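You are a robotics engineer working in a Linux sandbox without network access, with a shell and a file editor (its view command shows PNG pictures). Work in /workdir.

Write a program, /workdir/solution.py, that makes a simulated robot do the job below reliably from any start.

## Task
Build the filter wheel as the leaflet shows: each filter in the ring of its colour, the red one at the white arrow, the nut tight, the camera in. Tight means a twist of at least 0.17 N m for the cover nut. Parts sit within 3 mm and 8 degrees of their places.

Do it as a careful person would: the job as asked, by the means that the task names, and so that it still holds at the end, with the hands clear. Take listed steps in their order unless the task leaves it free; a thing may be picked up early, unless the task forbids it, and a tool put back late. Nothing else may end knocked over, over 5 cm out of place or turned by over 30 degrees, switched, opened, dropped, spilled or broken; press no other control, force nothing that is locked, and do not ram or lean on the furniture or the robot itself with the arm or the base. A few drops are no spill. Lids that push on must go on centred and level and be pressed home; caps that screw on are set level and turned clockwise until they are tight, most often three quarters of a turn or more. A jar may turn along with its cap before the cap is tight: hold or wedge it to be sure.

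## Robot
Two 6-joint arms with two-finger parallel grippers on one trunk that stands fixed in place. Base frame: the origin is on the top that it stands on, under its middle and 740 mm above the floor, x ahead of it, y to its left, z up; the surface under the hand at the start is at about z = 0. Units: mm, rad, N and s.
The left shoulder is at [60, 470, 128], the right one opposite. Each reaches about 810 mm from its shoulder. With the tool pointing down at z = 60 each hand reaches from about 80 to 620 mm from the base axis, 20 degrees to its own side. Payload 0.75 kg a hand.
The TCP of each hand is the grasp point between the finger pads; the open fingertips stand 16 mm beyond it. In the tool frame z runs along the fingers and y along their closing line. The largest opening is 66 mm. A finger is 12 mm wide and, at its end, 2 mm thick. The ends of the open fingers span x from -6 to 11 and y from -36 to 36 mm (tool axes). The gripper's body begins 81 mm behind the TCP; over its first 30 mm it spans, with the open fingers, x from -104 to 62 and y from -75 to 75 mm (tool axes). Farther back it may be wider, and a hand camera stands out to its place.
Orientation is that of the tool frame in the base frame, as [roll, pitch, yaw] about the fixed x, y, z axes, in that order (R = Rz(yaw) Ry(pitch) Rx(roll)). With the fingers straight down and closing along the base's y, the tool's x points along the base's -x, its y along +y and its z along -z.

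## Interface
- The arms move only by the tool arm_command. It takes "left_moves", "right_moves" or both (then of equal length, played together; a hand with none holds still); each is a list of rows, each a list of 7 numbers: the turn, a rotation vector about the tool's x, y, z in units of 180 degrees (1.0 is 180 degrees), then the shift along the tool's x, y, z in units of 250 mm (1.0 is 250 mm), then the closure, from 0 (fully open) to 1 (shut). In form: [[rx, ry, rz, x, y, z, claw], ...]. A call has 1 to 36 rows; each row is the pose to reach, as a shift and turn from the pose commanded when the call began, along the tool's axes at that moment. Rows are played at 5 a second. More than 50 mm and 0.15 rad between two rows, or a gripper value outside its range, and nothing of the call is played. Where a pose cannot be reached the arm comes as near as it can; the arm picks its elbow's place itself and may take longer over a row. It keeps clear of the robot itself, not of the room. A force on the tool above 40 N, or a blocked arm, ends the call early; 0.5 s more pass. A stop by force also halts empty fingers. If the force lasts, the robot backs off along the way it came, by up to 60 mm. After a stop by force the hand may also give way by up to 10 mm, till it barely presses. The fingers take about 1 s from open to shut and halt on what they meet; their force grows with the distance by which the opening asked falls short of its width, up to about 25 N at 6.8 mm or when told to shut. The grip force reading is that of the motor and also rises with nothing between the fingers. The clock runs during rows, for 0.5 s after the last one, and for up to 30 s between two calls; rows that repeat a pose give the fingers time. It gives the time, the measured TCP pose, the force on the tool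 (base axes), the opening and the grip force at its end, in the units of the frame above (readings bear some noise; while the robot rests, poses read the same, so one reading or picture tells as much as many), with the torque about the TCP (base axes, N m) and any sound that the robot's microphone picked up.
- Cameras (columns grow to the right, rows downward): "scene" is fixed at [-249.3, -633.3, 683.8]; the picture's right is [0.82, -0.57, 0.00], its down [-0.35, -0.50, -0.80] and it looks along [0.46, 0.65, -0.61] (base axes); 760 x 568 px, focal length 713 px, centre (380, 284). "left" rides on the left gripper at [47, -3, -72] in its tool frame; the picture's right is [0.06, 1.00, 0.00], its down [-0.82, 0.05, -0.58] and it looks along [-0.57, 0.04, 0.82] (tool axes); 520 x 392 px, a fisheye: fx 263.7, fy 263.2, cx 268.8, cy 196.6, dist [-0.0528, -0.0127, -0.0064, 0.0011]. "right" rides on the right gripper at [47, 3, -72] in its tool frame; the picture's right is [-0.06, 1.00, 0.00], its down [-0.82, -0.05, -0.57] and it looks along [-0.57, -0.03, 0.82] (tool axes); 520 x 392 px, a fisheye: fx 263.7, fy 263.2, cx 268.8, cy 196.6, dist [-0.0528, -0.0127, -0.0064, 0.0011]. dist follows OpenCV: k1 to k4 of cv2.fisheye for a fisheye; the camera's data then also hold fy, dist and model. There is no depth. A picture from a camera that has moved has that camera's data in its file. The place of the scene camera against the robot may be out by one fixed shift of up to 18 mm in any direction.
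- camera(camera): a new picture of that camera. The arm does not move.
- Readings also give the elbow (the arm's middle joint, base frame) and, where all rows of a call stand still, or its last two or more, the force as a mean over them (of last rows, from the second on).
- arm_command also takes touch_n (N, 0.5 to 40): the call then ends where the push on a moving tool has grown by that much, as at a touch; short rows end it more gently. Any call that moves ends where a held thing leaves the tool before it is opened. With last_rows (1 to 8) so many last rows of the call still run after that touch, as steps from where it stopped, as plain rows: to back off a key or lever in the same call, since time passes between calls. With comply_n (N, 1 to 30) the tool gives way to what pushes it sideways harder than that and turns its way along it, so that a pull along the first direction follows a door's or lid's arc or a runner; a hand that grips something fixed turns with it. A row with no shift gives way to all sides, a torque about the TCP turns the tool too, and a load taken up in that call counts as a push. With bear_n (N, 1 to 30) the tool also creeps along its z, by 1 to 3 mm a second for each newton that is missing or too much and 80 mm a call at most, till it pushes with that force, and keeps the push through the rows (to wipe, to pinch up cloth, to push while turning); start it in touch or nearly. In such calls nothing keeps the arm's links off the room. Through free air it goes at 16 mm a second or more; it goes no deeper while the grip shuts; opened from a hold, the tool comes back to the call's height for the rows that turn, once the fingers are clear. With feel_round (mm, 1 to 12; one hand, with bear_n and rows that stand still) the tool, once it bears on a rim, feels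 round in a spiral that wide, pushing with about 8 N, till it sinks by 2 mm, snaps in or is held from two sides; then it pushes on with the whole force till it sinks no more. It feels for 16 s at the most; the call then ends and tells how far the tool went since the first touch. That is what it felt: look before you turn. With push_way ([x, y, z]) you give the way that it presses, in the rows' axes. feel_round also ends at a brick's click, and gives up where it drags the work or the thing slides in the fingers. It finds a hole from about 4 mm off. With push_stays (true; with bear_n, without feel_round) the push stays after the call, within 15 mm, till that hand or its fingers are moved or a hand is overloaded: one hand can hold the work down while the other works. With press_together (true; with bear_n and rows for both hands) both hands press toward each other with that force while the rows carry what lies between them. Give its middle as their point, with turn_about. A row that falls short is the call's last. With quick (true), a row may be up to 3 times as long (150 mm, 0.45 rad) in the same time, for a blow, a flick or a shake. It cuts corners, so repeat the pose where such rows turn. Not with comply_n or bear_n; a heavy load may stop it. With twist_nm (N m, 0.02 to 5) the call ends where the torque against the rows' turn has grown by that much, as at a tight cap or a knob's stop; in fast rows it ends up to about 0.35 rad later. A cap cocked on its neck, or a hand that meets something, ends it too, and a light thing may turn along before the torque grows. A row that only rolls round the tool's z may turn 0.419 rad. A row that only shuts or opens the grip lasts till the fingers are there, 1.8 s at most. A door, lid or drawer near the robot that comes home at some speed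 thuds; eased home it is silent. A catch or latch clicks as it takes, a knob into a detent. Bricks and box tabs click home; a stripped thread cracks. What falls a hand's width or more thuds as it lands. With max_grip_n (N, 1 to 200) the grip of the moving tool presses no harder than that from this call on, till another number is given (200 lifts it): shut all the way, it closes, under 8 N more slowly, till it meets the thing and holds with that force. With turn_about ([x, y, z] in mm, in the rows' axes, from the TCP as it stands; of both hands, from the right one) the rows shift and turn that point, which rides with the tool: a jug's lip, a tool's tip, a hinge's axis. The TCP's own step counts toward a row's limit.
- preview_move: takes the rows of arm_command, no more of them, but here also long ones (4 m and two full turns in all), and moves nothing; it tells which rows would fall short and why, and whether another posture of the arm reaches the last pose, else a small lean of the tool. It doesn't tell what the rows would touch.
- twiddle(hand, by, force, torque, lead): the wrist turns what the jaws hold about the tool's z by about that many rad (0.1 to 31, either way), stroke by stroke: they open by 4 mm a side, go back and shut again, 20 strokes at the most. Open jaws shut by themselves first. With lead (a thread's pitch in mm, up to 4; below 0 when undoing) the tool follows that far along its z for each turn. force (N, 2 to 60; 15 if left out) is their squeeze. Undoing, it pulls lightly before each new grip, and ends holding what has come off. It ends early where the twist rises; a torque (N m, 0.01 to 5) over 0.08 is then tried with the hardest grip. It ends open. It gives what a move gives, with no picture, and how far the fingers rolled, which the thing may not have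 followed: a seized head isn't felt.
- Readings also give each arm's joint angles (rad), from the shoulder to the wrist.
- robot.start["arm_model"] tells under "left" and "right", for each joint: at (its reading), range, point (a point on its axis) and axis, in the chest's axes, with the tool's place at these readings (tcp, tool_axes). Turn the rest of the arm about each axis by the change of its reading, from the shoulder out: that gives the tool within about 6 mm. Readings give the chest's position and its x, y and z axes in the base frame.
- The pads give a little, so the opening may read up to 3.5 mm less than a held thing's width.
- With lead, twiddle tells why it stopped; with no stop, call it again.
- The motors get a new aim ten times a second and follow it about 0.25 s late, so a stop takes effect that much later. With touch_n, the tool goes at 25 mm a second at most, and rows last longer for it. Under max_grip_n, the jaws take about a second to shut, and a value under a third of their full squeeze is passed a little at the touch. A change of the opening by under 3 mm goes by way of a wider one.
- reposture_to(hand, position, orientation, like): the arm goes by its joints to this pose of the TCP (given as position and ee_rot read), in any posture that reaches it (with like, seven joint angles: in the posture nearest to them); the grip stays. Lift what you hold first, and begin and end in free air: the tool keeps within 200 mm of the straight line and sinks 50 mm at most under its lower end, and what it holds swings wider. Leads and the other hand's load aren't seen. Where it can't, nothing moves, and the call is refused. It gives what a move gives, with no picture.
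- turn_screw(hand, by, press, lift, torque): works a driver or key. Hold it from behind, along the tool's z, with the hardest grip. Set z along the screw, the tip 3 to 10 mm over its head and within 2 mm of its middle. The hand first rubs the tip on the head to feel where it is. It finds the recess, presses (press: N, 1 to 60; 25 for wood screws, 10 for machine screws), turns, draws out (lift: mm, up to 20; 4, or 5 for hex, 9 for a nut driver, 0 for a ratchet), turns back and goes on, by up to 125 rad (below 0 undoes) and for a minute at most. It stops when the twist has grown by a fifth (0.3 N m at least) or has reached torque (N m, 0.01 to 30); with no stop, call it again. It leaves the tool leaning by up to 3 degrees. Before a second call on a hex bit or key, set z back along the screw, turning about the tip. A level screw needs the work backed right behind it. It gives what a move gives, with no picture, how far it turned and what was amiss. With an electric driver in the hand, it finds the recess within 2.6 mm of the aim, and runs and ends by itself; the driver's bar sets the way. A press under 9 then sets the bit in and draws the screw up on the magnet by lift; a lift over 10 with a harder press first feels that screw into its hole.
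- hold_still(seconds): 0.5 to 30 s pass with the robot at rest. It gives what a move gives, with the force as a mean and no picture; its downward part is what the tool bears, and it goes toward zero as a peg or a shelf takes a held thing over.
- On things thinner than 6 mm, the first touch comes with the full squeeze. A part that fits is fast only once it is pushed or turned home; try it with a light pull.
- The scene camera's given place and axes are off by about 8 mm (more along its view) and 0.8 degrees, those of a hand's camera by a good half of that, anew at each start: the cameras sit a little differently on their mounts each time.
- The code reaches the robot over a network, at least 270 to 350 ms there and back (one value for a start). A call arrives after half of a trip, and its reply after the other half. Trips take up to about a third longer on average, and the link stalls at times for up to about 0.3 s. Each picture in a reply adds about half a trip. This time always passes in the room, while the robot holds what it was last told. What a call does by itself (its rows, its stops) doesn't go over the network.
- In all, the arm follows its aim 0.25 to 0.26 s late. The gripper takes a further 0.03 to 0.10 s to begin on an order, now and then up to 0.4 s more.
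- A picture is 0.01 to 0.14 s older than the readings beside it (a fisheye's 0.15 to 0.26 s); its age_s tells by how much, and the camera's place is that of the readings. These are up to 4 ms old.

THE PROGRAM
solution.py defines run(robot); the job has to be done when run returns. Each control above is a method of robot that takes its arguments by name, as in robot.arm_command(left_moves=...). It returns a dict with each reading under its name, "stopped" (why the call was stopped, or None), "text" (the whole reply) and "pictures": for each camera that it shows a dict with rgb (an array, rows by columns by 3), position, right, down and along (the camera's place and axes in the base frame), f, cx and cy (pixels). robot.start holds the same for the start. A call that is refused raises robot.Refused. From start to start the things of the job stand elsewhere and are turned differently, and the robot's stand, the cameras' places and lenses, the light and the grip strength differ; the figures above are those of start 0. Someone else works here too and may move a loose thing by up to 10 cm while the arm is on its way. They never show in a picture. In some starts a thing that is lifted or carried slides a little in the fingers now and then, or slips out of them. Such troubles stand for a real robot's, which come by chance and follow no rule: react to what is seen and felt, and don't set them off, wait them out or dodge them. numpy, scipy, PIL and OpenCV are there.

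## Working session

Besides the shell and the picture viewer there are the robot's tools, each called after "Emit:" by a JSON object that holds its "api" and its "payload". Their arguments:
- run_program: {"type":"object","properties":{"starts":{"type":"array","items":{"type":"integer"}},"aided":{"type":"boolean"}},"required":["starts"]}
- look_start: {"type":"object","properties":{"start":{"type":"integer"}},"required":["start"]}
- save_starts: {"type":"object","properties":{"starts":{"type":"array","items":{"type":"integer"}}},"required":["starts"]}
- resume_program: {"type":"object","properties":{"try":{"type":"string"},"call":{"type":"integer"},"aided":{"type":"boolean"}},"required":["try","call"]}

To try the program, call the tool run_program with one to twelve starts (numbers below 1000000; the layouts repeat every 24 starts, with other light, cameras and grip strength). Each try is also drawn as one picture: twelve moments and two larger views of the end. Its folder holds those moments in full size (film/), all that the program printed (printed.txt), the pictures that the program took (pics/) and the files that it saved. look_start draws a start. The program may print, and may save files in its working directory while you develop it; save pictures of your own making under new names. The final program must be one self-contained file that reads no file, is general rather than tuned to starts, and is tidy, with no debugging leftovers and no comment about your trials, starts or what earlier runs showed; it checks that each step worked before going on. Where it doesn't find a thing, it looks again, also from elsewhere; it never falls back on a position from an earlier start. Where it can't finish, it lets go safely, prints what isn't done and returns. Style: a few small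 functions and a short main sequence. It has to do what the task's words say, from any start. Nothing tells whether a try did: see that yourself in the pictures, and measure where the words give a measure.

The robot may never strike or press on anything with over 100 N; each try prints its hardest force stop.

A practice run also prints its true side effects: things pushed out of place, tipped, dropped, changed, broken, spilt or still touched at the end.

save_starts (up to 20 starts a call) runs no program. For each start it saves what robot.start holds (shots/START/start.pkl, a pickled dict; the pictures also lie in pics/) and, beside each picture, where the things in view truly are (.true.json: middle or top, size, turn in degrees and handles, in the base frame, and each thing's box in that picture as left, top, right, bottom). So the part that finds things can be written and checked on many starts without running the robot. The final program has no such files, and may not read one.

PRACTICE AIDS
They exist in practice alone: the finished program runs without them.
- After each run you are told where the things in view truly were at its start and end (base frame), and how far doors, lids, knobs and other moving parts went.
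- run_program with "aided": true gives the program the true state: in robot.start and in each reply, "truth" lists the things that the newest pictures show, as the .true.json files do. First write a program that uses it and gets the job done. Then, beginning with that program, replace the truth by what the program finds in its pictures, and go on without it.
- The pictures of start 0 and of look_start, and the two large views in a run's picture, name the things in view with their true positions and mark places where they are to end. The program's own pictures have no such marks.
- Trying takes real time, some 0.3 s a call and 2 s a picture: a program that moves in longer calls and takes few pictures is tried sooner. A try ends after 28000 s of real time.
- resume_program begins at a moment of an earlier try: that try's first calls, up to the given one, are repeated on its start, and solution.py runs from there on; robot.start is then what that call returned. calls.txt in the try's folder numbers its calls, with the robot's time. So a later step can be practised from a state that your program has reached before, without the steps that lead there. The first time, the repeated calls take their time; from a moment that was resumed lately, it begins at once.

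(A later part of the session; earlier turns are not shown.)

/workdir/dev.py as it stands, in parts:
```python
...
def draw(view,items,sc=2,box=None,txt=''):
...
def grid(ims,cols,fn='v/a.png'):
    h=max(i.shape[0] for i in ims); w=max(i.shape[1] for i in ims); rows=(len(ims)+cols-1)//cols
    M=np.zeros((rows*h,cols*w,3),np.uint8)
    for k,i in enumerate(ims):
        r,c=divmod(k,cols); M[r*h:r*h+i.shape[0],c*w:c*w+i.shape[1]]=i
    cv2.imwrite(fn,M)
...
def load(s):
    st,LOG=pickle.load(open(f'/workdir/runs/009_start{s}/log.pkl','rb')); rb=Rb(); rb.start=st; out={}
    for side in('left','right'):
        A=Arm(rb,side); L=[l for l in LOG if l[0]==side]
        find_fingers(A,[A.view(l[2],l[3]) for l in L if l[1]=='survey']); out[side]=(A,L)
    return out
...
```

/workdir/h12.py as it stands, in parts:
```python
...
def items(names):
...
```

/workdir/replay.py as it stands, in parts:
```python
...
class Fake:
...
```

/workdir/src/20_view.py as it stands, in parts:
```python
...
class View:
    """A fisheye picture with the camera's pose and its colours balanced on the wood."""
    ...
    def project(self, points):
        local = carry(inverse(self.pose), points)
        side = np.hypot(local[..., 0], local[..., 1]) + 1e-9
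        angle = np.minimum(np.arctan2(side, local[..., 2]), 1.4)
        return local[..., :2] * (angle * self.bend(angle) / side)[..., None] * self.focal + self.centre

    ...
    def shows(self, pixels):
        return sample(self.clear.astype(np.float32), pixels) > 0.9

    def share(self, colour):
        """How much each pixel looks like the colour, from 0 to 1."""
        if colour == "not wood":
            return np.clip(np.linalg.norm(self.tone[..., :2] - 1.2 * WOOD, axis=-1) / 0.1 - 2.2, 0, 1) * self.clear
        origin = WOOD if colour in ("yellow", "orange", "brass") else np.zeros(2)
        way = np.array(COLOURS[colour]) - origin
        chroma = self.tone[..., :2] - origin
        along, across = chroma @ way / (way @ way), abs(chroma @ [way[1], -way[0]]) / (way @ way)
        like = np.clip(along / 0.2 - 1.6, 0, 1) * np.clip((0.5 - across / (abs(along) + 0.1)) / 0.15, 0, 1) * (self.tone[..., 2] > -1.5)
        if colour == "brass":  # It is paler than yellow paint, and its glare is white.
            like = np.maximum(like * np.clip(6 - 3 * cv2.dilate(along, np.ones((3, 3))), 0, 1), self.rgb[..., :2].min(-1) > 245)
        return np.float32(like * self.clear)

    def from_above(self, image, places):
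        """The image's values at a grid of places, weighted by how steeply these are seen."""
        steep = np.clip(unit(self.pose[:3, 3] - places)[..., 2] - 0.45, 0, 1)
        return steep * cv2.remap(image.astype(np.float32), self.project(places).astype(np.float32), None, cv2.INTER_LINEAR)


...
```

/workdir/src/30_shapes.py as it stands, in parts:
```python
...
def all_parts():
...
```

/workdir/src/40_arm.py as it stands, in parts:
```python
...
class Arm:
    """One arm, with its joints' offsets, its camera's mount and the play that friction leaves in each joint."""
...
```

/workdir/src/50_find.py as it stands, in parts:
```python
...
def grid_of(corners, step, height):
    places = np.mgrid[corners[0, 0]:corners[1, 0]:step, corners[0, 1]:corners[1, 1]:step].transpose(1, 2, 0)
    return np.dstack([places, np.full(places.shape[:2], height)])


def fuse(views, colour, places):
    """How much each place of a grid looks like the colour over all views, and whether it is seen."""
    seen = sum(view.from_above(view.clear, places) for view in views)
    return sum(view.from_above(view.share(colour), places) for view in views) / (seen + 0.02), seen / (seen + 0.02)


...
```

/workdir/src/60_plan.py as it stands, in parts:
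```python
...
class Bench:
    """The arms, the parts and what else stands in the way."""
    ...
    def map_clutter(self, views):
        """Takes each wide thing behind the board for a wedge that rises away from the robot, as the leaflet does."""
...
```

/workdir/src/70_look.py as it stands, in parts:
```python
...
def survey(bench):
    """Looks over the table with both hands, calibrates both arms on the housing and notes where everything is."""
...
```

View /workdir/runs/022_start3/film.png

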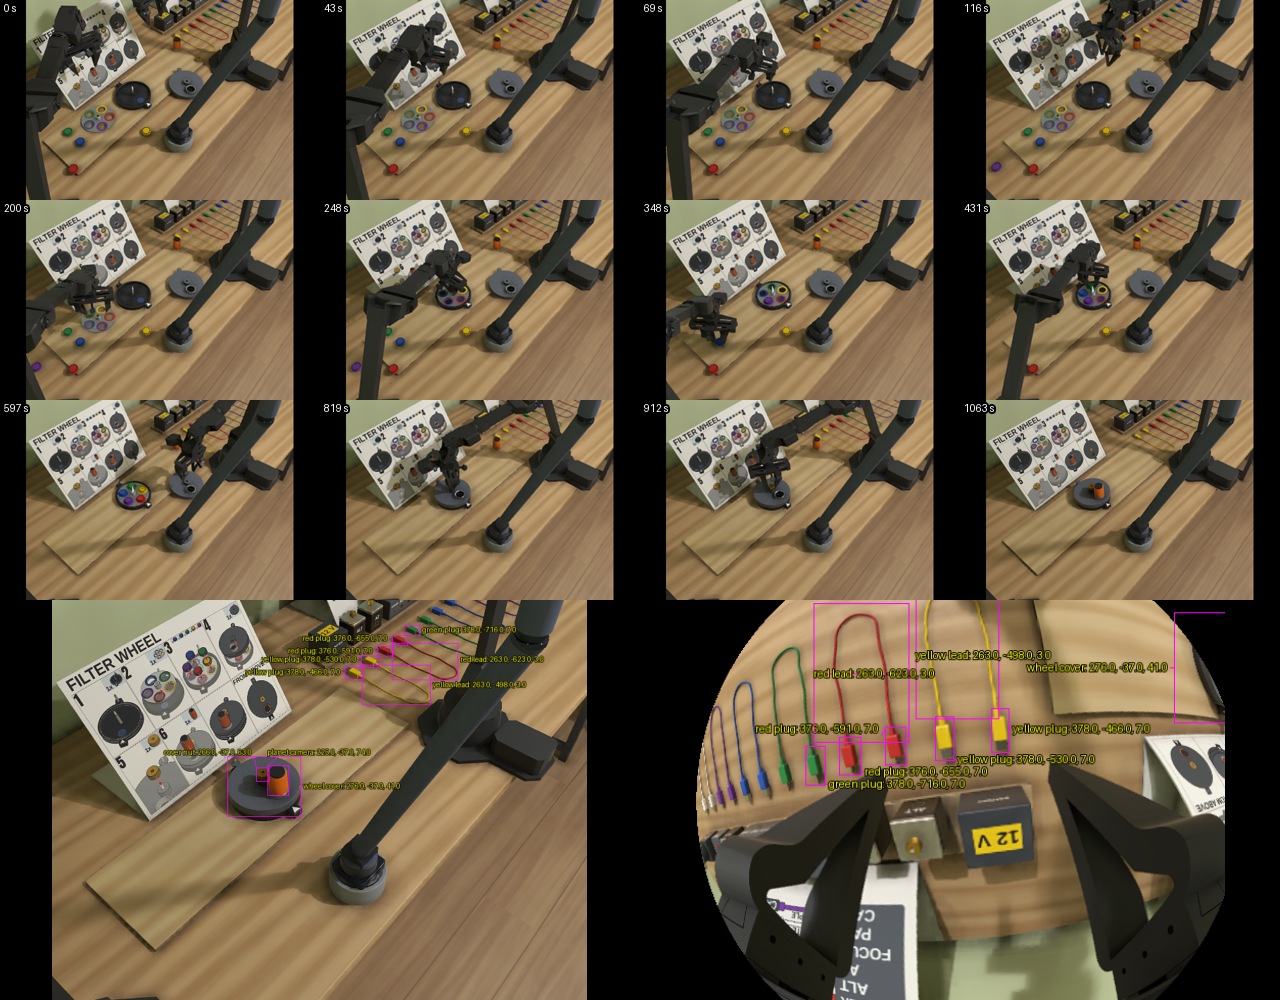

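```bash
cd /workdir && awk '$1>=257 && $1<=345' runs/022_start1/log.txt | cut -c1-200
```

```text
 257  507   refit yellow 0.89 [-0.2  0.4 -0.   0.5 -0.2  0. ]
 257  507   refit green 0.85 [ 0.2 -0.4 -0.5  0.2  0.8  0. ]
 257  507   refit blue 0.87 [ 0.3 -0.3 -0.3  0.5 -0.2 -0. ]
 257  507   refit purple 0.93 [ 0.  -0.2 -0.7 -0.4  1.3  0. ]
 257  507   refit disc 0.66 [ 0.2 -0.4  0.1 -0.6 -0.2 -0. ]
 257  507   refit housing 0.91 [-0.  -0.1 -0.2 -0.4 -0.2  0.2]
 257  507   review yellow [ 0.2 -0.2 -0.7] tilt 0.9 yaw 0.0 ([252.0, 20.0, 25.0], -71.0, 0, [19.0, 32.0])
 257  507   review green [-0.3 -0.5 -1. ] tilt 1.2 yaw 0.0 ([298.0, 34.0, 25.0], -166.0, 0, [19.0, 32.0])
 257  507   review blue [ 0.2  0.6 -1. ] tilt 0.9 yaw 0.0 ([299.0, 85.0, 25.0], 158.0, 0, [19.0, 32.0])
 257  507   review purple [-0.   0.2 -0.3] tilt 2.3 yaw 0.0 ([253.0, 100.0, 25.0], 9.0, 0, [19.0, 32.0])
 257  507   review disc [-0.  -0.3 -0.1] tilt 0.6 yaw 0.5 ([265.0, 60.0, 28.0], -91.0, 0, [17.0, 38.0])
 257  507   housing ([264.0, 60.0, 39.0], -90.0, 0, [9.0, 68.0])
 257  507 ===== red 1
 261  517 find red [212.7 504.5   5.2] 0.74 err [-0.8  1.5  1.6] tilt 5.0/0 2 | err [-0.5  1.1  3.5] tilt 2.1/0 | err [-1.2  1.5  4.9] tilt 12.5/0
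 261  517 cost 9.3 lean 17.2
 263  522 hover 0.78 0.90 err [-1.   1.4  1.5] tilt 4.5/0
 272  536 at grip [-0.1  0.2 -1.   0.1  0.3 -0.1]
 274  538 in hand red 0.88 [ 0.3  0.  -0.2  0.1 -2.6  0.3] open 30.4
 276  540 in hand red 0.87 [-0.2  0.   0.1  0.  -0.9  0.1] open 30.4
 280  548 in hand red 0.79 [ 0.1 -0.   0.   0.   0.5  0. ] open 30.4
 280  548   refit yellow 0.00 [0. 0. 0. 0. 0. 0.]
 280  548   refit green 0.00 [ 0.  0.  0.  0. -0.  0.]
 280  548   refit blue 0.88 [-0.1 -0.5  0.2 -1.   0.2  0. ]
 280  548   refit purple 0.68 [ 0.2 -0.2 -0.   0.   0.3 -0. ]
 280  548   refit disc 0.41 [ 0.1 -0.1 -0.2 -0.3  0.5 -0.1]
 287  558 over seat [ 0.   0.5  6.8  0.6 -0.2  0.1] ([223.0, 61.0, 32.0], 134.0, 3, [25.0, 40.0]) ([265.0, 60.0, 28.0], -91.0, 0, [17.0, 38.0])
 288  559     down 3.8 [-1.4 -0.2  5.   0.1  0.1 -0.2] [0.4, 0.3, 1.6]
 289  561     down 0.8 [-1.2 -0.3  2.6  0.1 -0.2 -0.3] [0.9, 0.0, 6.3]
 291  562 in hand red 0.76 [-0.2 -0.   0.2  0.   0.3  0.1] open 30.4
 291  562   refit yellow 0.00 [0. 0. 0. 0. 0. 0.]
 291  562   refit green 0.00 [0. 0. 0. 0. 0. 0.]
 291  562   refit blue 0.91 [ 0.4 -0.2  0.4 -0.3 -0.4  0. ]
 291  562   refit purple 0.76 [ 0.5 -0.   0.6  0.9 -2.4 -0. ]
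 291  562   refit disc 0.37 [ 0.1 -0.1  0.6  0.1 -0.2  0. ]
 298  572 over seat [ 0.3  0.5  5.5 -0.1 -0.3 -0. ] ([223.0, 60.0, 32.0], 134.0, 4, [24.0, 40.0]) ([265.0, 60.0, 28.0], -91.0, 0, [17.0, 38.0])
 299  574     down 2.5 [-0.8 -0.8  5.2 -0.5 -0.1 -0.4] [-0.4, -1.0, 2.2]
 300  575     down -0.5 [-0.7 -1.4  2.2 -0.6  0.  -0.5] [0.5, -0.4, 4.0]
 301  576     down -3.5 [-0.7 -1.5  2.1 -0.7  0.1 -0.4] [0.3, 2.6, 6.4]
 308  590   refit red 0.88 [-0.   0.4 -0.2 -6.6  3.8 -0.1]
 308  590   refit yellow 0.91 [-0.2  0.3  0.7  0.5  0.9  0. ]
 308  590   refit green 0.92 [-0.1  0.2  0.4  0.3  0.2 -0. ]
 308  590   refit blue 0.88 [-0.3  0.6 -0.2  0.9  0.6 -0. ]
 308  590   refit purple 0.96 [-0.6  0.1 -0.4 -1.   2.3 -0. ]
 308  590   refit disc 0.62 [-0.1  0.3  0.1  0.2  0.4  0.1]
 308  590   refit housing 0.92 [ 0.1 -0.   0.1  0.4 -0.1  0. ]
 308  590   review red [-0.6 -1.4  1.6] tilt 8.4 yaw 0.0 ([222.0, 59.0, 27.0], 135.0, 10, [18.0, 36.0])
 308  590   UNSEATED red True
 308  590   review yellow [-0.1  0.1 -0.6] tilt 1.4 yaw 0.0 ([252.0, 20.0, 25.0], -71.0, 0, [19.0, 32.0])
 308  590   review green [-0.5 -0.3 -0.5] tilt 1.0 yaw 0.0 ([298.0, 34.0, 25.0], -166.0, 0, [19.0, 32.0])
 308  590   review blue [ 0.1  0.4 -0.5] tilt 0.5 yaw 0.0 ([299.0, 84.0, 25.0], 158.0, 0, [19.0, 32.0])
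 308  590   review purple [ 0.   0.1 -0.6] tilt 1.8 yaw 0.0 ([253.0, 100.0, 25.0], 9.0, 0, [19.0, 32.0])
 308  590   review disc [-0.  -0.2  0.2] tilt 0.7 yaw 0.5 ([265.0, 60.0, 28.0], -91.0, 0, [17.0, 38.0])
 308  590   housing ([264.0, 60.0, 39.0], -90.0, 0, [9.0, 68.0])
 308  590 ===== red 2
 312  599 find red [219.5  57.6  28.4] 0.92 err [-0.3  0.7  3. ] tilt 10.5/10 2 | err [-0.1  0.7  2.4] tilt 8.4/10 | err [0.  0.2 2.4] tilt 10.8/10
 312  599 cost 4.5 lean 8.6
 315  604 hover 0.88 0.85 err [-0.4  0.7  3. ] tilt 10.6/10
 320  613 at grip [-0.4 -0.1  1.3  0.2  0.1  0.1]
 322  614 in hand red 0.69 [-1.9  0.   0.3  0.1 -4.1  0.1] open 30.4
 323  614 in hand red 0.66 [-0.4  0.   0.2 -0.1 -1.3 -0.1] open 30.4
 323  614   refit yellow 0.46 [-0.9  0.4 -0.1 -1.  -0.7 -0. ]
 323  614   refit green 0.89 [-0.7 -0.   0.2 -0.6 -0.7  0. ]
 323  614   refit blue 0.74 [-0.5 -0.1  0.4 -1.2 -0.4  0. ]
 323  614   refit purple 0.87 [-0.3  0.3  0.2 -1.4  0.3  0. ]
 323  614   refit disc 0.51 [-0.6  0.4 -0.4 -0.1 -0.8 -0.6]
 330  626 over seat [ 0.4 -0.8  5.6 -0.1  0.2  0. ] ([223.0, 61.0, 32.0], 134.0, 6, [24.0, 40.0]) ([266.0, 60.0, 28.0], -92.0, 0, [17.0, 38.0])
 331  627     down 2.6 [0.1 0.9 3.4 0.2 0.1 0.1] [0.2, -0.7, 1.6]
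 332  628     down -0.4 [ 0.2 -0.3  0.6  0.   0.  -0.1] [-0.7, 0.5, 2.5]
 333  629     down -3.4 [ 0.3 -0.5  0.4 -0.1 -0.2 -0. ] [-1.0, -0.4, 8.1]
 340  644   refit red 0.89 [0.7 1.5 0.5 1.9 0.9 0. ]
 340  644   refit yellow 0.92 [0.  0.7 0.5 1.1 1.1 0. ]
 340  644   refit green 0.82 [-0.1  0.3  0.5  0.9  0.7 -0. ]
 340  644   refit blue 0.88 [ 0.9 -0.1 -0.2  0.4  0.3 -0. ]
 340  644   refit purple 0.94 [ 0.9  0.5  0.2  1.7 -0.3 -0. ]
 340  644   refit disc 0.65 [ 0.7  0.1  0.1 -0.2  0.7 -0.7]
 340  644   refit housing 0.89 [-0.2 -0.1  0.2 -0.1 -0.   0. ]
 340  644   review red [0.3 0.5 0.3] tilt 2.0 yaw 0.0 ([223.0, 62.0, 25.0], 134.0, 0, [19.0, 32.0])
 340  644   review yellow [-0.1  0.3 -0.1] tilt 1.8 yaw 0.0 ([251.0, 21.0, 25.0], -72.0, 0, [19.0, 32.0])
 340  644   review green [-0.8  0.2  0.3] tilt 1.6 yaw 0.0 ([298.0, 34.0, 25.0], -167.0, 0, [19.0, 32.0])
 340  644   review blue [-0.   0.4 -0.1] tilt 0.3 yaw 0.0 ([300.0, 85.0, 25.0], 157.0, 0, [19.0, 32.0])
 340  644   review purple [-0.3  0.   0.2] tilt 1.8 yaw 0.0 ([253.0, 101.0, 25.0], 8.0, 0, [19.0, 32.0])
 340  644   review disc [ 0.2  0.4 -0.2] tilt 0.8 yaw 1.7 ([266.0, 60.0, 28.0], -92.0, 0, [17.0, 38.0])
 340  644   housing ([264.0, 60.0, 39.0], -90.0, 0, [9.0, 68.0])
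 340  644 ===== cover 1
 345  658   refit red 0.94 [-0.2 -0.  -1.5 -1.2  0.2  0. ]
 345  658   refit yellow 0.96 [-0.  -0.4 -1.5 -1.2 -0.4  0. ]
 345  658   refit green 0.96 [ 0.5 -0.4 -1.4 -0.8 -0.4  0. ]
 345  658   refit blue 0.78 [ 0.6  0.5 -0.9  0.5 -1.1  0. ]
 345  658   refit purple 0.85 [ 0.8  0.7 -1.3  0.1 -2.2  0. ]
 345  658   refit disc 0.45 [-0.2  0.1 -0.1  0.7 -0.1 -0.1]
 345  658   refit housing 0.96 [ 0.1  0.3 -0.6 -0.3  0.1  0.1]
 345  658   review red [ 0.3  0.3 -1.1] tilt 0.3 yaw 0.0 ([223.0, 62.0, 25.0], 134.0, 0, [19.0, 32.0])
 345  658   review yellow [ 0.2 -0.2 -1. ] tilt 0.2 yaw 0.0 ([251.0, 21.0, 25.0], -72.0, 0, [19.0, 32.0])
 345  658   review green [-0.1 -0.2 -0.7] tilt 0.3 yaw 0.0 ([298.0, 34.0, 25.0], -167.0, 0, [19.0, 32.0])
 345  658   review blue [ 0.7  0.9 -1.3] tilt 0.9 yaw 0.0 ([300.0, 85.0, 25.0], 157.0, 0, [19.0, 32.0])
 345  658   review purple [ 0.6  0.7 -1.5] tilt 0.6 yaw 0.0 ([253.0, 101.0, 25.0], 8.0, 0, [19.0, 32.0])
 345  658   review disc [-0.2  0.2  0.3] tilt 0.3 yaw 1.9 ([266.0, 60.0, 28.0], -92.0, 0, [17.0, 38.0])
 345  658   housing ([264.0, 60.0, 39.0], -90.0, 0, [9.0, 68.0])
```

```bash
cd /workdir && awk '$1>=495 && $1<=560' runs/022_start3/log.txt | cut -c1-220; cat sh.py
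```

```text
 498  872 in hand nut 0.53 [ 0.4 -0.3 -1.1 -0.7  1.3  0.1] open 23.4
 499  877   turned -1.32 twist 0.08 [-0.2, -2.9, 7.6] 23.4 33.2 None
 500  880   turned 0.18 twist 0.09 [-0.1, -1.9, 4.9] 23.4 33.0 None
 501  884   turned 1.68 twist 0.11 [-1.5, -4.8, 9.0] 23.4 33.0 None
 502  887   turned 2.90 twist 0.08 [-3.5, -4.8, 10.3] 23.4 33.3 None
 503  888 stroke 0.11 -1.5
 507  895 regrip 0.47 [ 0.6  0.8 -1.8  0.3  0.7  0. ] -1.5 ([266.0, -38.0, 65.0], 156.0, 0, [57.0, 72.0]) ([276.0, -38.0, 41.0], -90.0, 0, [25.0, 56.0])
 513  902 in hand nut 0.54 [-0.1 -0.2 -0.9 -0.6  2.1  0.1] open 23.4
 514  906   turned -1.31 twist 0.05 [-0.6, -1.1, 11.2] 23.4 33.1 None
 515  909   turned 0.18 twist 0.10 [-1.2, -1.1, 8.3] 23.4 32.8 None
 516  912   turned 1.68 twist 0.11 [-2.1, -4.7, 6.1] 23.4 32.7 None
 517  915   turned 2.90 twist 0.09 [-2.4, -6.1, 9.0] 23.4 32.8 None
 518  916 stroke 0.11 -2.0
 522  923 TROUBLE the nut is not under the hand
 528  938 ===== nut 3
 532  948   refit nut 0.77 [ 1.5  2.3  2.  -3.  -2.5  0.1]
 532  948   refit cover 0.72 [ 1.5  2.8  0.2 -0.2  0.2 -0.1]
 532  948   review nut [-0.5 -0.4 -0.1] tilt 1.8 yaw 0.0 ([266.0, -38.0, 64.0], -174.0, 0, [56.0, 71.0])
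 532  948   UNSEATED nut True
 532  948   review cover [1.3 2.6 0.4] tilt 0.3 yaw 0.0 ([276.0, -37.0, 41.0], -90.0, 0, [25.0, 56.0])
 532  948   housing ([266.0, -38.0, 39.0], -90.0, 0, [9.0, 68.0])
 536  957 find nut [262.2 -38.8  64.7] 0.73 err [-1.8 -0.7  0.7] tilt 4.0/0 2 | err [-2.3  0.8 -0.3] tilt 9.8/0 | err [-1.9 -1.3  1.2] tilt 4.4/0
 536  957 cost 1.4 lean 0.0
 538  965 hover 0.71 0.84 err [-1.9 -1.   0.9] tilt 3.0/0
 543  974 at grip [-0.1 -0.  -0.4  0.3 -0.3 -0.1]
 545  975 in hand nut 0.88 [-0.3  0.2 -0.2  0.6  1.4 -0.1] open 23.4
 546  980    > arm_command stopped in row 12 (right hand): the torque grew by the amount asked; the commanded pose is now the measured one
 546  980   turned 0.69 twist -0.17 [0.3, 2.5, 1.5] 23.4 33.1 stopped in row 12 (right hand): the torque grew by the amoun
 547  981   turned 0.74 twist 0.29 [-1.1, -3.1, 5.3] 23.0 33.1 None
 548  982   turned 0.83 twist 0.36 [-0.6, -2.4, 8.3] 23.0 33.1 None
 549  983 stroke 0.36 0.2
 556  996   refit nut 0.76 [-0.2  0.5 -0.1  0.5  0.4 -0. ]
 556  996   refit cover 0.71 [-0.  -0.  -0.6  0.1 -0.2 -0. ]
 556  996   review nut [-0.7 -0.7  0.7] tilt 2.2 yaw 0.0 ([266.0, -37.0, 63.0], 96.0, 0, [56.0, 71.0])
 556  996   review cover [-0.  -0.  -0.6] tilt 0.2 yaw 0.0 ([276.0, -37.0, 41.0], -90.0, 0, [25.0, 56.0])
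 556  996   housing ([266.0, -37.0, 39.0], -90.0, 0, [9.0, 68.0])
 556  996 ===== camera 1
 560 1004 find camera [ 310.6 -386.    34.9] 0.58 err [-2.4  0.3 -0. ] tilt 0.6/0 2 | err [-2.7 -0.3 -0.3] tilt 1.3/0 | err [-2.3  0.1  0.8] tilt 1.5/0
 560 1004 cost 0.4 lean 0.0
from dev import *
# usage: sh.py rundir [tags] [names] [box]
P=all_parts(); ims=[]
a=sys.argv+['']*4
for d in a[1].split(','):
  for c,tag,n,pic,pose,clear,fit in pickle.load(open(f'runs/{d}/shots.pkl','rb')):
    if (a[2] and tag not in a[2].split(',')) or (a[3] and n not in a[3].split(',')): continue
    v=View(pic,pose); v.clear=clear; box=int(a[4] or 70)
    ims.append(draw(v,[(P[n].shape,fit[0])] if fit else [],sc=min(3,140/box) if box else 1,box=box if fit and box else None,txt='%d %s %s %.2f'%(c,tag,n,fit[1] if fit else 0)))
print(len(ims)); grid(ims[-30:],5)
```

```bash
cd /workdir && python3 sh.py 022_start3,022_start2,022_start1 regrip nut 70; cat dev.py; ls runs/022_start3/pics | tail -22
```

```text
20
import glob,pickle,json,sys,time
for f in sorted(glob.glob('/workdir/src/[1-8]*.py')): exec(compile(open(f).read(),f,'exec'))
np.set_printoptions(suppress=True,precision=2,linewidth=180)
def campose(p):
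    return frame(p['position'],Rotation.from_matrix(np.array([p['right'],p['down'],p['along']]).T).as_matrix())
def draw(view,items,sc=2,box=None,txt=''):
    im=(255*(view.rgb[...,::-1]/255.)**0.8).astype(np.uint8); im[~view.clear]=im[~view.clear]//2+40
    im=cv2.resize(im,None,fx=sc,fy=sc,interpolation=cv2.INTER_CUBIC); U=[]
    for shape,pose in items:
        u=view.project(carry(pose,shape(carry(inverse(pose),view.pose[:3,3]))[:,:3])); U.append(u)
        for a in u: cv2.circle(im,(int((a[0]+.5)*sc*16),int((a[1]+.5)*sc*16)),12,(255,0,255),-1,cv2.LINE_AA,4)
    if np.isscalar(box):
        c=np.clip(np.median(np.vstack(U),0),[box,box],[520-box,392-box]); box=[c[0]-box,c[1]-box,c[0]+box,c[1]+box]
    if box is not None: box=[int(b*sc) for b in box]; im=im[box[1]:box[3],box[0]:box[2]]
    im=np.ascontiguousarray(im[::-1,::-1]); cv2.putText(im,txt,(2,12),0,0.42,(0,255,255),1); return im
def grid(ims,cols,fn='v/a.png'):
    h=max(i.shape[0] for i in ims); w=max(i.shape[1] for i in ims); rows=(len(ims)+cols-1)//cols
    M=np.zeros((rows*h,cols*w,3),np.uint8)
    for k,i in enumerate(ims):
        r,c=divmod(k,cols); M[r*h:r*h+i.shape[0],c*w:c*w+i.shape[1]]=i
    cv2.imwrite(fn,M)
class Rb: pass
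def truth(s):
    T={}
    for c in ['scene','left','right']:
        for t in json.load(open(f'/workdir/shots/{s%24}/pics/000_{c}.true.json'))['things']: T.setdefault(t['name'],t)
    N={'housing':'wheel housing','disc':'filter disc','cover':'wheel cover','nut':'cover nut','camera':'planet camera',**{c:c+' filter' for c in FILTERS},'leaflet':'filter wheel leaflet'}
    return {k:T.get(n) for k,n in N.items()}
SS=[25,27,28,29,31,36,37,39,40,44,46,47]
NAMES={'housing':'wheel housing','disc':'filter disc','cover':'wheel cover','nut':'cover nut','camera':'planet camera',**{c:c+' filter' for c in FILTERS}}
def load(s):
    st,LOG=pickle.load(open(f'/workdir/runs/009_start{s}/log.pkl','rb')); rb=Rb(); rb.start=st; out={}
    for side in('left','right'):
        A=Arm(rb,side); L=[l for l in LOG if l[0]==side]
        find_fingers(A,[A.view(l[2],l[3]) for l in L if l[1]=='survey']); out[side]=(A,L)
    return out
def crop(v,c,half,n=130):
    u=v.project(np.array(c,float)); d=np.linalg.norm(v.pose[:3,3]-c); w=int(2*half*264/d)
    im=cv2.getRectSubPix(np.uint8(v.rgb),(w,w),tuple(map(float,u)))[::-1,::-1,::-1]
    return cv2.resize(im,(n,n),interpolation=cv2.INTER_CUBIC)
596_right.json
596_right.png
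605_right.json
605_right.png
607_right.json
607_right.png
609_right.json
609_right.png
611_right.json
611_right.png
613_right.json
613_right.png
619_right.json
619_right.png
621_right.json
621_right.png
625_right.json
625_right.png
643_right.json
643_right.png
645_right.json
645_right.png
```

View /workdir/v/a.png

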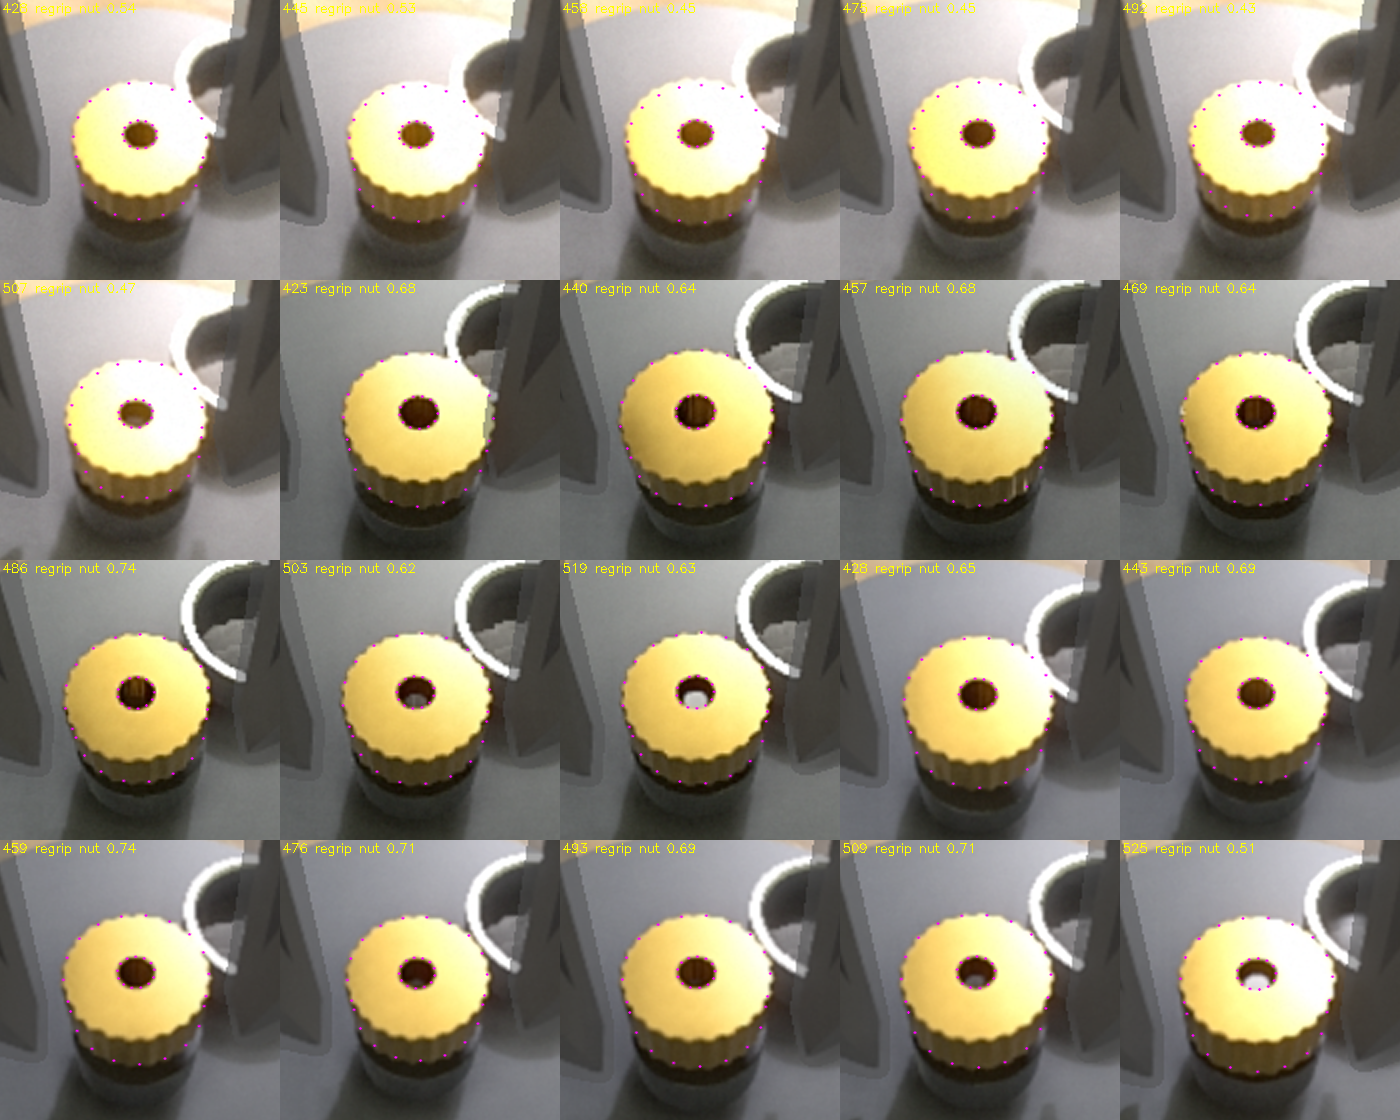

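```bash
cd /workdir && cat replay.py p1.py; python3 - <<'E'
import json
for s in (7,15,16,5,20,21):
    T={}
    for c in ['scene','left','right']:
        for t in json.load(open(f'/workdir/shots/{s}/pics/000_{c}.true.json'))['things']: T.setdefault(t['name'],t)
    for n in ('filter wheel leaflet','planet camera'):
        print(s,T.get(n))
E
```

```text
from dev import *
import os, dev
from PIL import Image
def pics(d):
    for f in sorted(glob.glob(f'{d}/pics/*.png'),key=lambda f:int(os.path.basename(f).split('_')[0])):
        p=json.load(open(f[:-4]+'.json')) ; p['rgb']=np.array(Image.open(f).convert('RGB')); n,side=os.path.basename(f)[:-4].split('_')
        yield int(n),side,p
class Fake:
    def __init__(self,d):
        s=int(d.split('start')[1]); self.P=list(pics(d)); self.start=pickle.load(open(f'shots/{s%24}/start.pkl','rb'))
        self.q={k:[p for n,side,p in self.P if side==k and n>0] for k in('left','right')}
        if os.path.exists(f'{d}/start.pkl'): self.start=pickle.load(open(f'{d}/start.pkl','rb'))
    def camera(self,camera): return {'pictures':{camera:self.q[camera].pop(0)}}
def fake_move(self,pose,*a,**k): self.joints=self.solve(pose)
def job(d):
    dev.LOG=lambda *a:None; dev.ERR=lambda *a:''; Arm.move=fake_move; keep={}
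    Bench.map_clutter=lambda self,views: keep.update(v=views); sp=dev.spot
    dev.spot=lambda v,p,c,*a: sp(v,p,c,*a) if p.name=='housing' else []
    b=Bench(Fake(d)); survey(b); s=int(d.split('start')[1]); T=truth(s); dev.spot=sp
    y0=T['housing']['centre'][1] if T['housing'] else 60
    W=frame([264.6,y0,9])@inverse(b.housing.pose)
    return [(v.picture,W@v.pose,v.clear) for v in keep['v']],T
if __name__=='__main__':
    from multiprocessing import Pool
    out=pickle.load(open('wide.pkl','rb')); ds=sys.argv[1:]
    for d,r in zip(ds,Pool(2).map(job,ds)): out[int(d.split('start')[1])]=r
    pickle.dump(out,open('wide.pkl','wb')); print(sorted(out))
# offline planning check on surveyed layouts: grip costs for all parts
from replay import *
import dev
def job(d):
    dev.LOG=lambda *a:None; dev.ERR=lambda *a:''; Arm.move=fake_move
    f=Fake(d); f.Refused=KeyError; b=Bench(f); t0=time.time(); survey(b); out='%s %.0fs '%(d,time.time()-t0)
    for n in ORDER:
        p=b.parts[n]; arm=min(b.arms,key=lambda a:np.linalg.norm(a.pivots[1]-p.middle()))
        c,g=b.plan_grip(arm,p,b.seat(p),[0] if n=='nut' else [0,.15,.3,.45]); out+=' %s %.0f/%.0f(%d)'%(n,c,np.degrees(np.pi-tilt(g)),len(p.leads)); p.pose=b.seat(p)
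    return out
if __name__=='__main__':
    from multiprocessing import Pool
    print('\n'.join(Pool(2).map(job,sys.argv[1:])))
7 {'name': 'filter wheel leaflet', 'centre': [504.0, -33.0, 133.0], 'size': [420.0, 193.0, 265.0], 'yaw': -95.0, 'tilt': 0, 'foot_top_z': [0.0, 265.0], 'box': [266, 32, 515, 218]}
7 {'name': 'planet camera', 'centre': [416.0, -423.0, 19.0], 'size': [37.0, 37.0, 60.0], 'yaw': 43.0, 'tilt': 90, 'foot_top_z': [-4.0, 41.0], 'box': [569, 187, 600, 216]}
15 {'name': 'filter wheel leaflet', 'centre': [488.0, -36.0, 133.0], 'size': [420.0, 193.0, 265.0], 'yaw': -90.0, 'tilt': 0, 'foot_top_z': [0.0, 265.0], 'box': [398, 50, 721, 376]}
15 {'name': 'planet camera', 'centre': [418.0, -281.0, 19.0], 'size': [37.0, 37.0, 60.0], 'yaw': 93.0, 'tilt': 90, 'foot_top_z': [-5.0, 42.0], 'box': [668, 345, 715, 392]}
16 {'name': 'filter wheel leaflet', 'centre': [506.0, -96.0, 133.0], 'size': [420.0, 193.0, 265.0], 'yaw': -90.0, 'tilt': 0, 'foot_top_z': [0.0, 265.0], 'box': [440, 119, 662, 386]}
16 {'name': 'planet camera', 'centre': [303.0, -456.0, 21.0], 'size': [37.0, 37.0, 60.0], 'yaw': 168.0, 'tilt': 82, 'foot_top_z': [-8.0, 49.0], 'box': [510, 438, 553, 483]}
5 {'name': 'filter wheel leaflet', 'centre': [509.0, 115.0, 133.0], 'size': [420.0, 193.0, 265.0], 'yaw': -91.0, 'tilt': 0, 'foot_top_z': [0.0, 265.0], 'box': [406, 170, 623, 345]}
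5 {'name': 'planet camera', 'centre': [275.0, -357.0, 21.0], 'size': [37.0, 37.0, 60.0], 'yaw': 13.0, 'tilt': 79, 'foot_top_z': [-10.0, 52.0]}
20 None
20 {'name': 'planet camera', 'centre': [262.0, -349.0, 20.0], 'size': [37.0, 37.0, 60.0], 'yaw': -171.0, 'tilt': 83, 'foot_top_z': [-9.0, 50.0], 'box': [524, 422, 557, 458]}
21 {'name': 'filter wheel leaflet', 'centre': [508.0, -10.0, 133.0], 'size': [420.0, 193.0, 265.0], 'yaw': -91.0, 'tilt': 0, 'foot_top_z': [0.0, 265.0], 'box': [410, 81, 651, 327]}
21 {'name': 'planet camera', 'centre': [309.0, -393.0, 19.0], 'size': [37.0, 37.0, 60.0], 'yaw': -177.0, 'tilt': 87, 'foot_top_z': [-8.0, 46.0], 'box': [578, 421, 618, 460]}
```

Emit:
{"api": "look_start", "payload": {"start": 15}}

```text
clock: 0.0
left_position: [325.2, 137.1, 217.9]
left_ee_rot: [3.126, -0.014, 3.136]
left_force: [-0.2, -0.5, 0.3]
left_ft_torque: [0.04, -0.01, -0.02]
left_opening: 66.0
left_grip_force: 0.0
left_joint angles: [0.897, 0.244, 0.0, 1.283, 0.002, 1.635, 0.892]
left_elbow: [141.0, 368.1, 405.1]
right_position: [330.0, -122.7, 217.8]
right_ee_rot: [-3.128, -0.016, -3.133]
right_force: [0.0, 0.3, 0.1]
right_ft_torque: [0.01, 0.01, -0.03]
right_opening: 66.0
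right_grip_force: 0.0
right_joint angles: [0.909, 0.297, 0.0, 1.208, 0.003, 1.658, 0.901]
right_elbow: [149.0, -356.0, 397.8]
chest position: [0.0, 0.0, 128.2]
chest axes: [[1.0, 0.0004, 0.0], [-0.0004, 1.0, 0.0], [0.0, 0.0, 1.0]]
pictures: runs/023_start15/pics/000_scene.png, runs/023_start15/pics/000_right.png, runs/023_start15/pics/000_left.png
```

```bash
cd /workdir && cat > c1.py <<'E'
# top-down mosaics and clutter maps
from replay import *
import dev
def job(d):
    dev.LOG=lambda *a:None; dev.ERR=lambda *a:''; Arm.move=fake_move; keep={}
    mc=Bench.map_clutter
    Bench.map_clutter=lambda self,views: (keep.update(v=views),mc(self,views))
    f=Fake(d); f.Refused=KeyError; b=Bench(f); survey(b); Bench.map_clutter=mc
    for a in b.arms: a.robot=None
    for p in b.parts.values(): p.outline=None
    pickle.dump((b,[(v.picture,v.pose,v.clear) for v in keep['v']]),open('v/bench%s.pkl'%d.split('start')[1],'wb'))
if __name__=='__main__':
    from multiprocessing import Pool
    Pool(2).map(job,sys.argv[1:])
E
export OMP_NUM_THREADS=1; ls -d runs/021* runs/022* runs/016* runs/017* runs/018*; time python3 c1.py runs/021_start7 runs/021_start15 runs/021_start16 runs/022_start1 runs/022_start2 runs/022_start3; ls v/bench*
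```

```text
runs/016_start10
runs/016_start13
runs/016_start2
runs/016_start8
runs/017_start2
runs/018_start2
runs/021_start15
runs/021_start16
runs/021_start7
runs/022_start1
runs/022_start2
runs/022_start3
v/bench1.pkl
v/bench15.pkl
v/bench16.pkl
v/bench2.pkl
v/bench3.pkl
v/bench7.pkl
real	2m10.566s
user	4m6.652s
sys	0m1.520s
```

```bash
cd /workdir && cat > c2.py <<'E'
from dev import *
import dev, sys
sys.modules['__main__'].__dict__.update({k:getattr(dev,k) for k in ('Bench','Arm','Part','View')})
def loadb(s):
    b,V=pickle.load(open(f'v/bench{s}.pkl','rb')); vs=[]
    for pic,pose,clear in V:
        v=View(pic,pose); v.clear=clear; vs.append(v)
    P=all_parts()
    for n,p in b.parts.items(): P[n].pose,P[n].leads,P[n].placed=p.pose,p.leads,p.placed
    b.parts=P; b.housing=P['housing']
    return b,vs
if __name__=='__main__':
  ims=[]
  for s in sys.argv[1:]:
    b,vs=loadb(s); b.map_clutter(vs)
    G=grid_of(np.array([[150,-760],[760,420]]),2,0)
    w=sum(v.from_above(v.clear,G) for v in vs)
    rgb=np.dstack([sum(v.from_above(v.rgb[...,k]*v.clear,G) for v in vs)/(w+1e-3) for k in (2,1,0)])
    cells=np.clip((G[...,:2]-b.ground[0,0,:2])/4+.5,0,np.subtract(b.heights.shape,1)).astype(int)
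    H=b.heights[cells[...,0],cells[...,1]]
    t=fuse(vs,'not wood',G)[0]
    a=np.uint8(rgb); cs,_=cv2.findContours(np.uint8(H>0),cv2.RETR_LIST,cv2.CHAIN_APPROX_NONE); a=np.ascontiguousarray(a); cv2.drawContours(a,cs,-1,(255,0,255),1)
    m=np.uint8(np.dstack([t*255,255*(t>0.7),H*0.9]))
    ims+=[a[::-1,::-1],m[::-1,::-1]]
  grid(ims,2)
E
export OMP_NUM_THREADS=1; python3 c2.py 7 15 16 1
```

```text
(no output)
```

View /workdir/v/a.png

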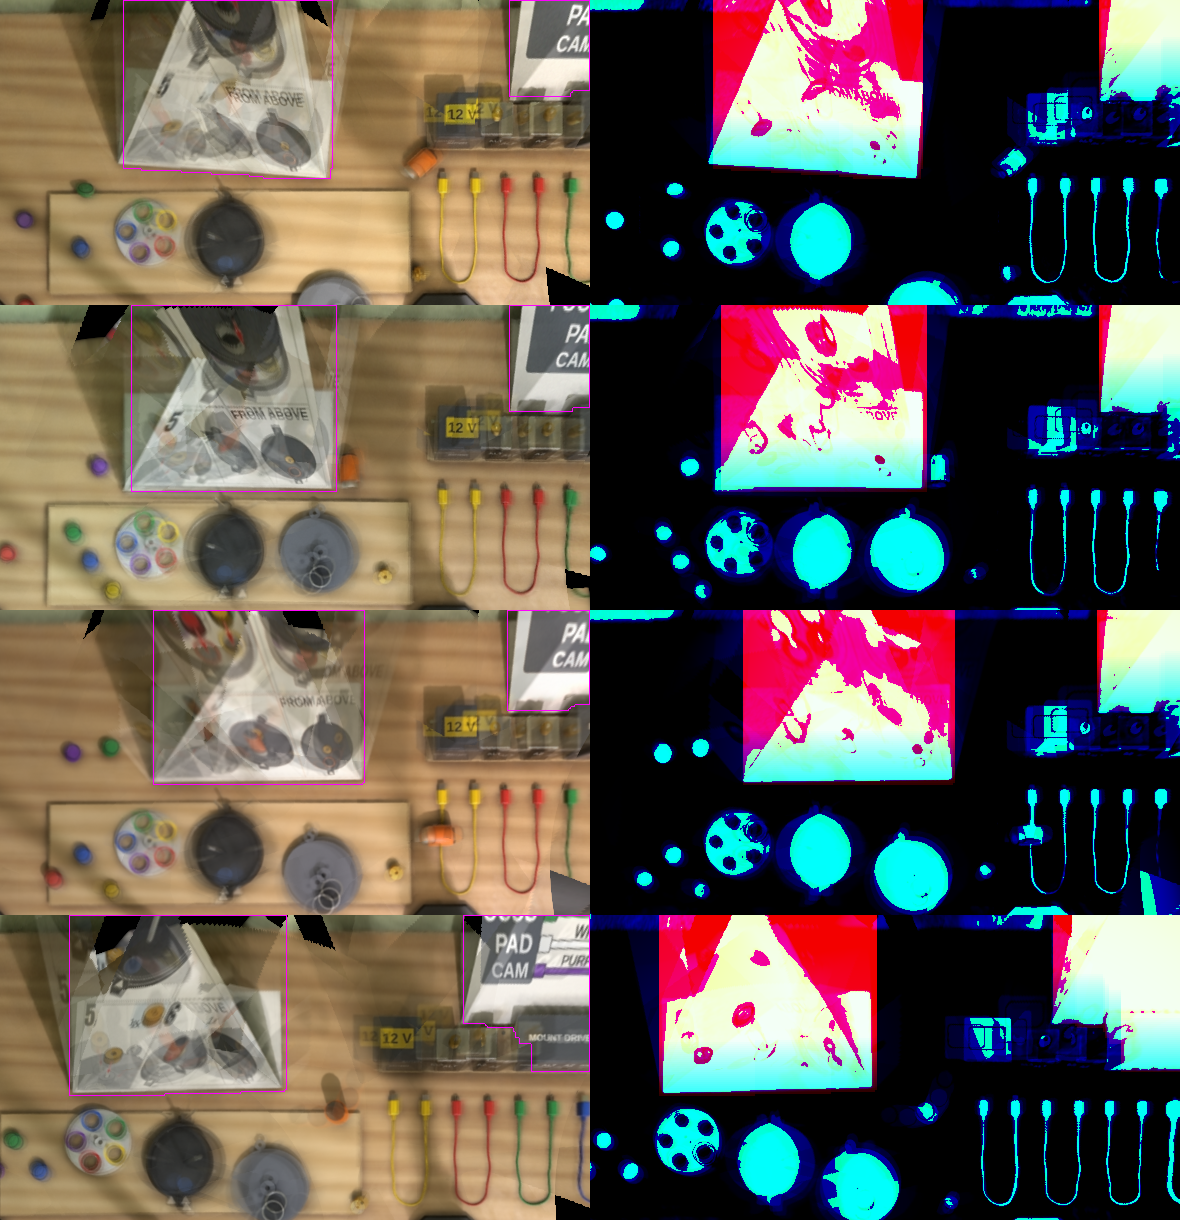

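```bash
cd /workdir && cat > c3.py <<'E'
from c2 import *
b,vs=loadb(7)
ims=[]
for k,v in enumerate(vs):
    u=v.project(np.array([[490,-480,40.]]))
    if v.shows(u)[0]:
        print(k,v.pose[:3,3],u)
        im=draw(v,[],sc=3,box=[max(0,u[0,0]-100),max(0,u[0,1]-75),u[0,0]+100,u[0,1]+75],txt=str(k))
        ims.append(im)
grid(ims,2)
E
export OMP_NUM_THREADS=1; python3 c3.py
```

```text
2 [314.29 298.63 315.34] [[468.71 331.27]]
9 [ 362.49 -555.51  302.98] [[193.15 196.92]]
10 [ 371.28 -417.87  304.52] [[192.69  29.84]]
14 [  87.16 -150.9   306.19] [[152.68 358.55]]
15 [ 225.55 -191.38  300.59] [[231.36 348.53]]
16 [ 328.18 -290.55  303.31] [[310.51 286.28]]
```

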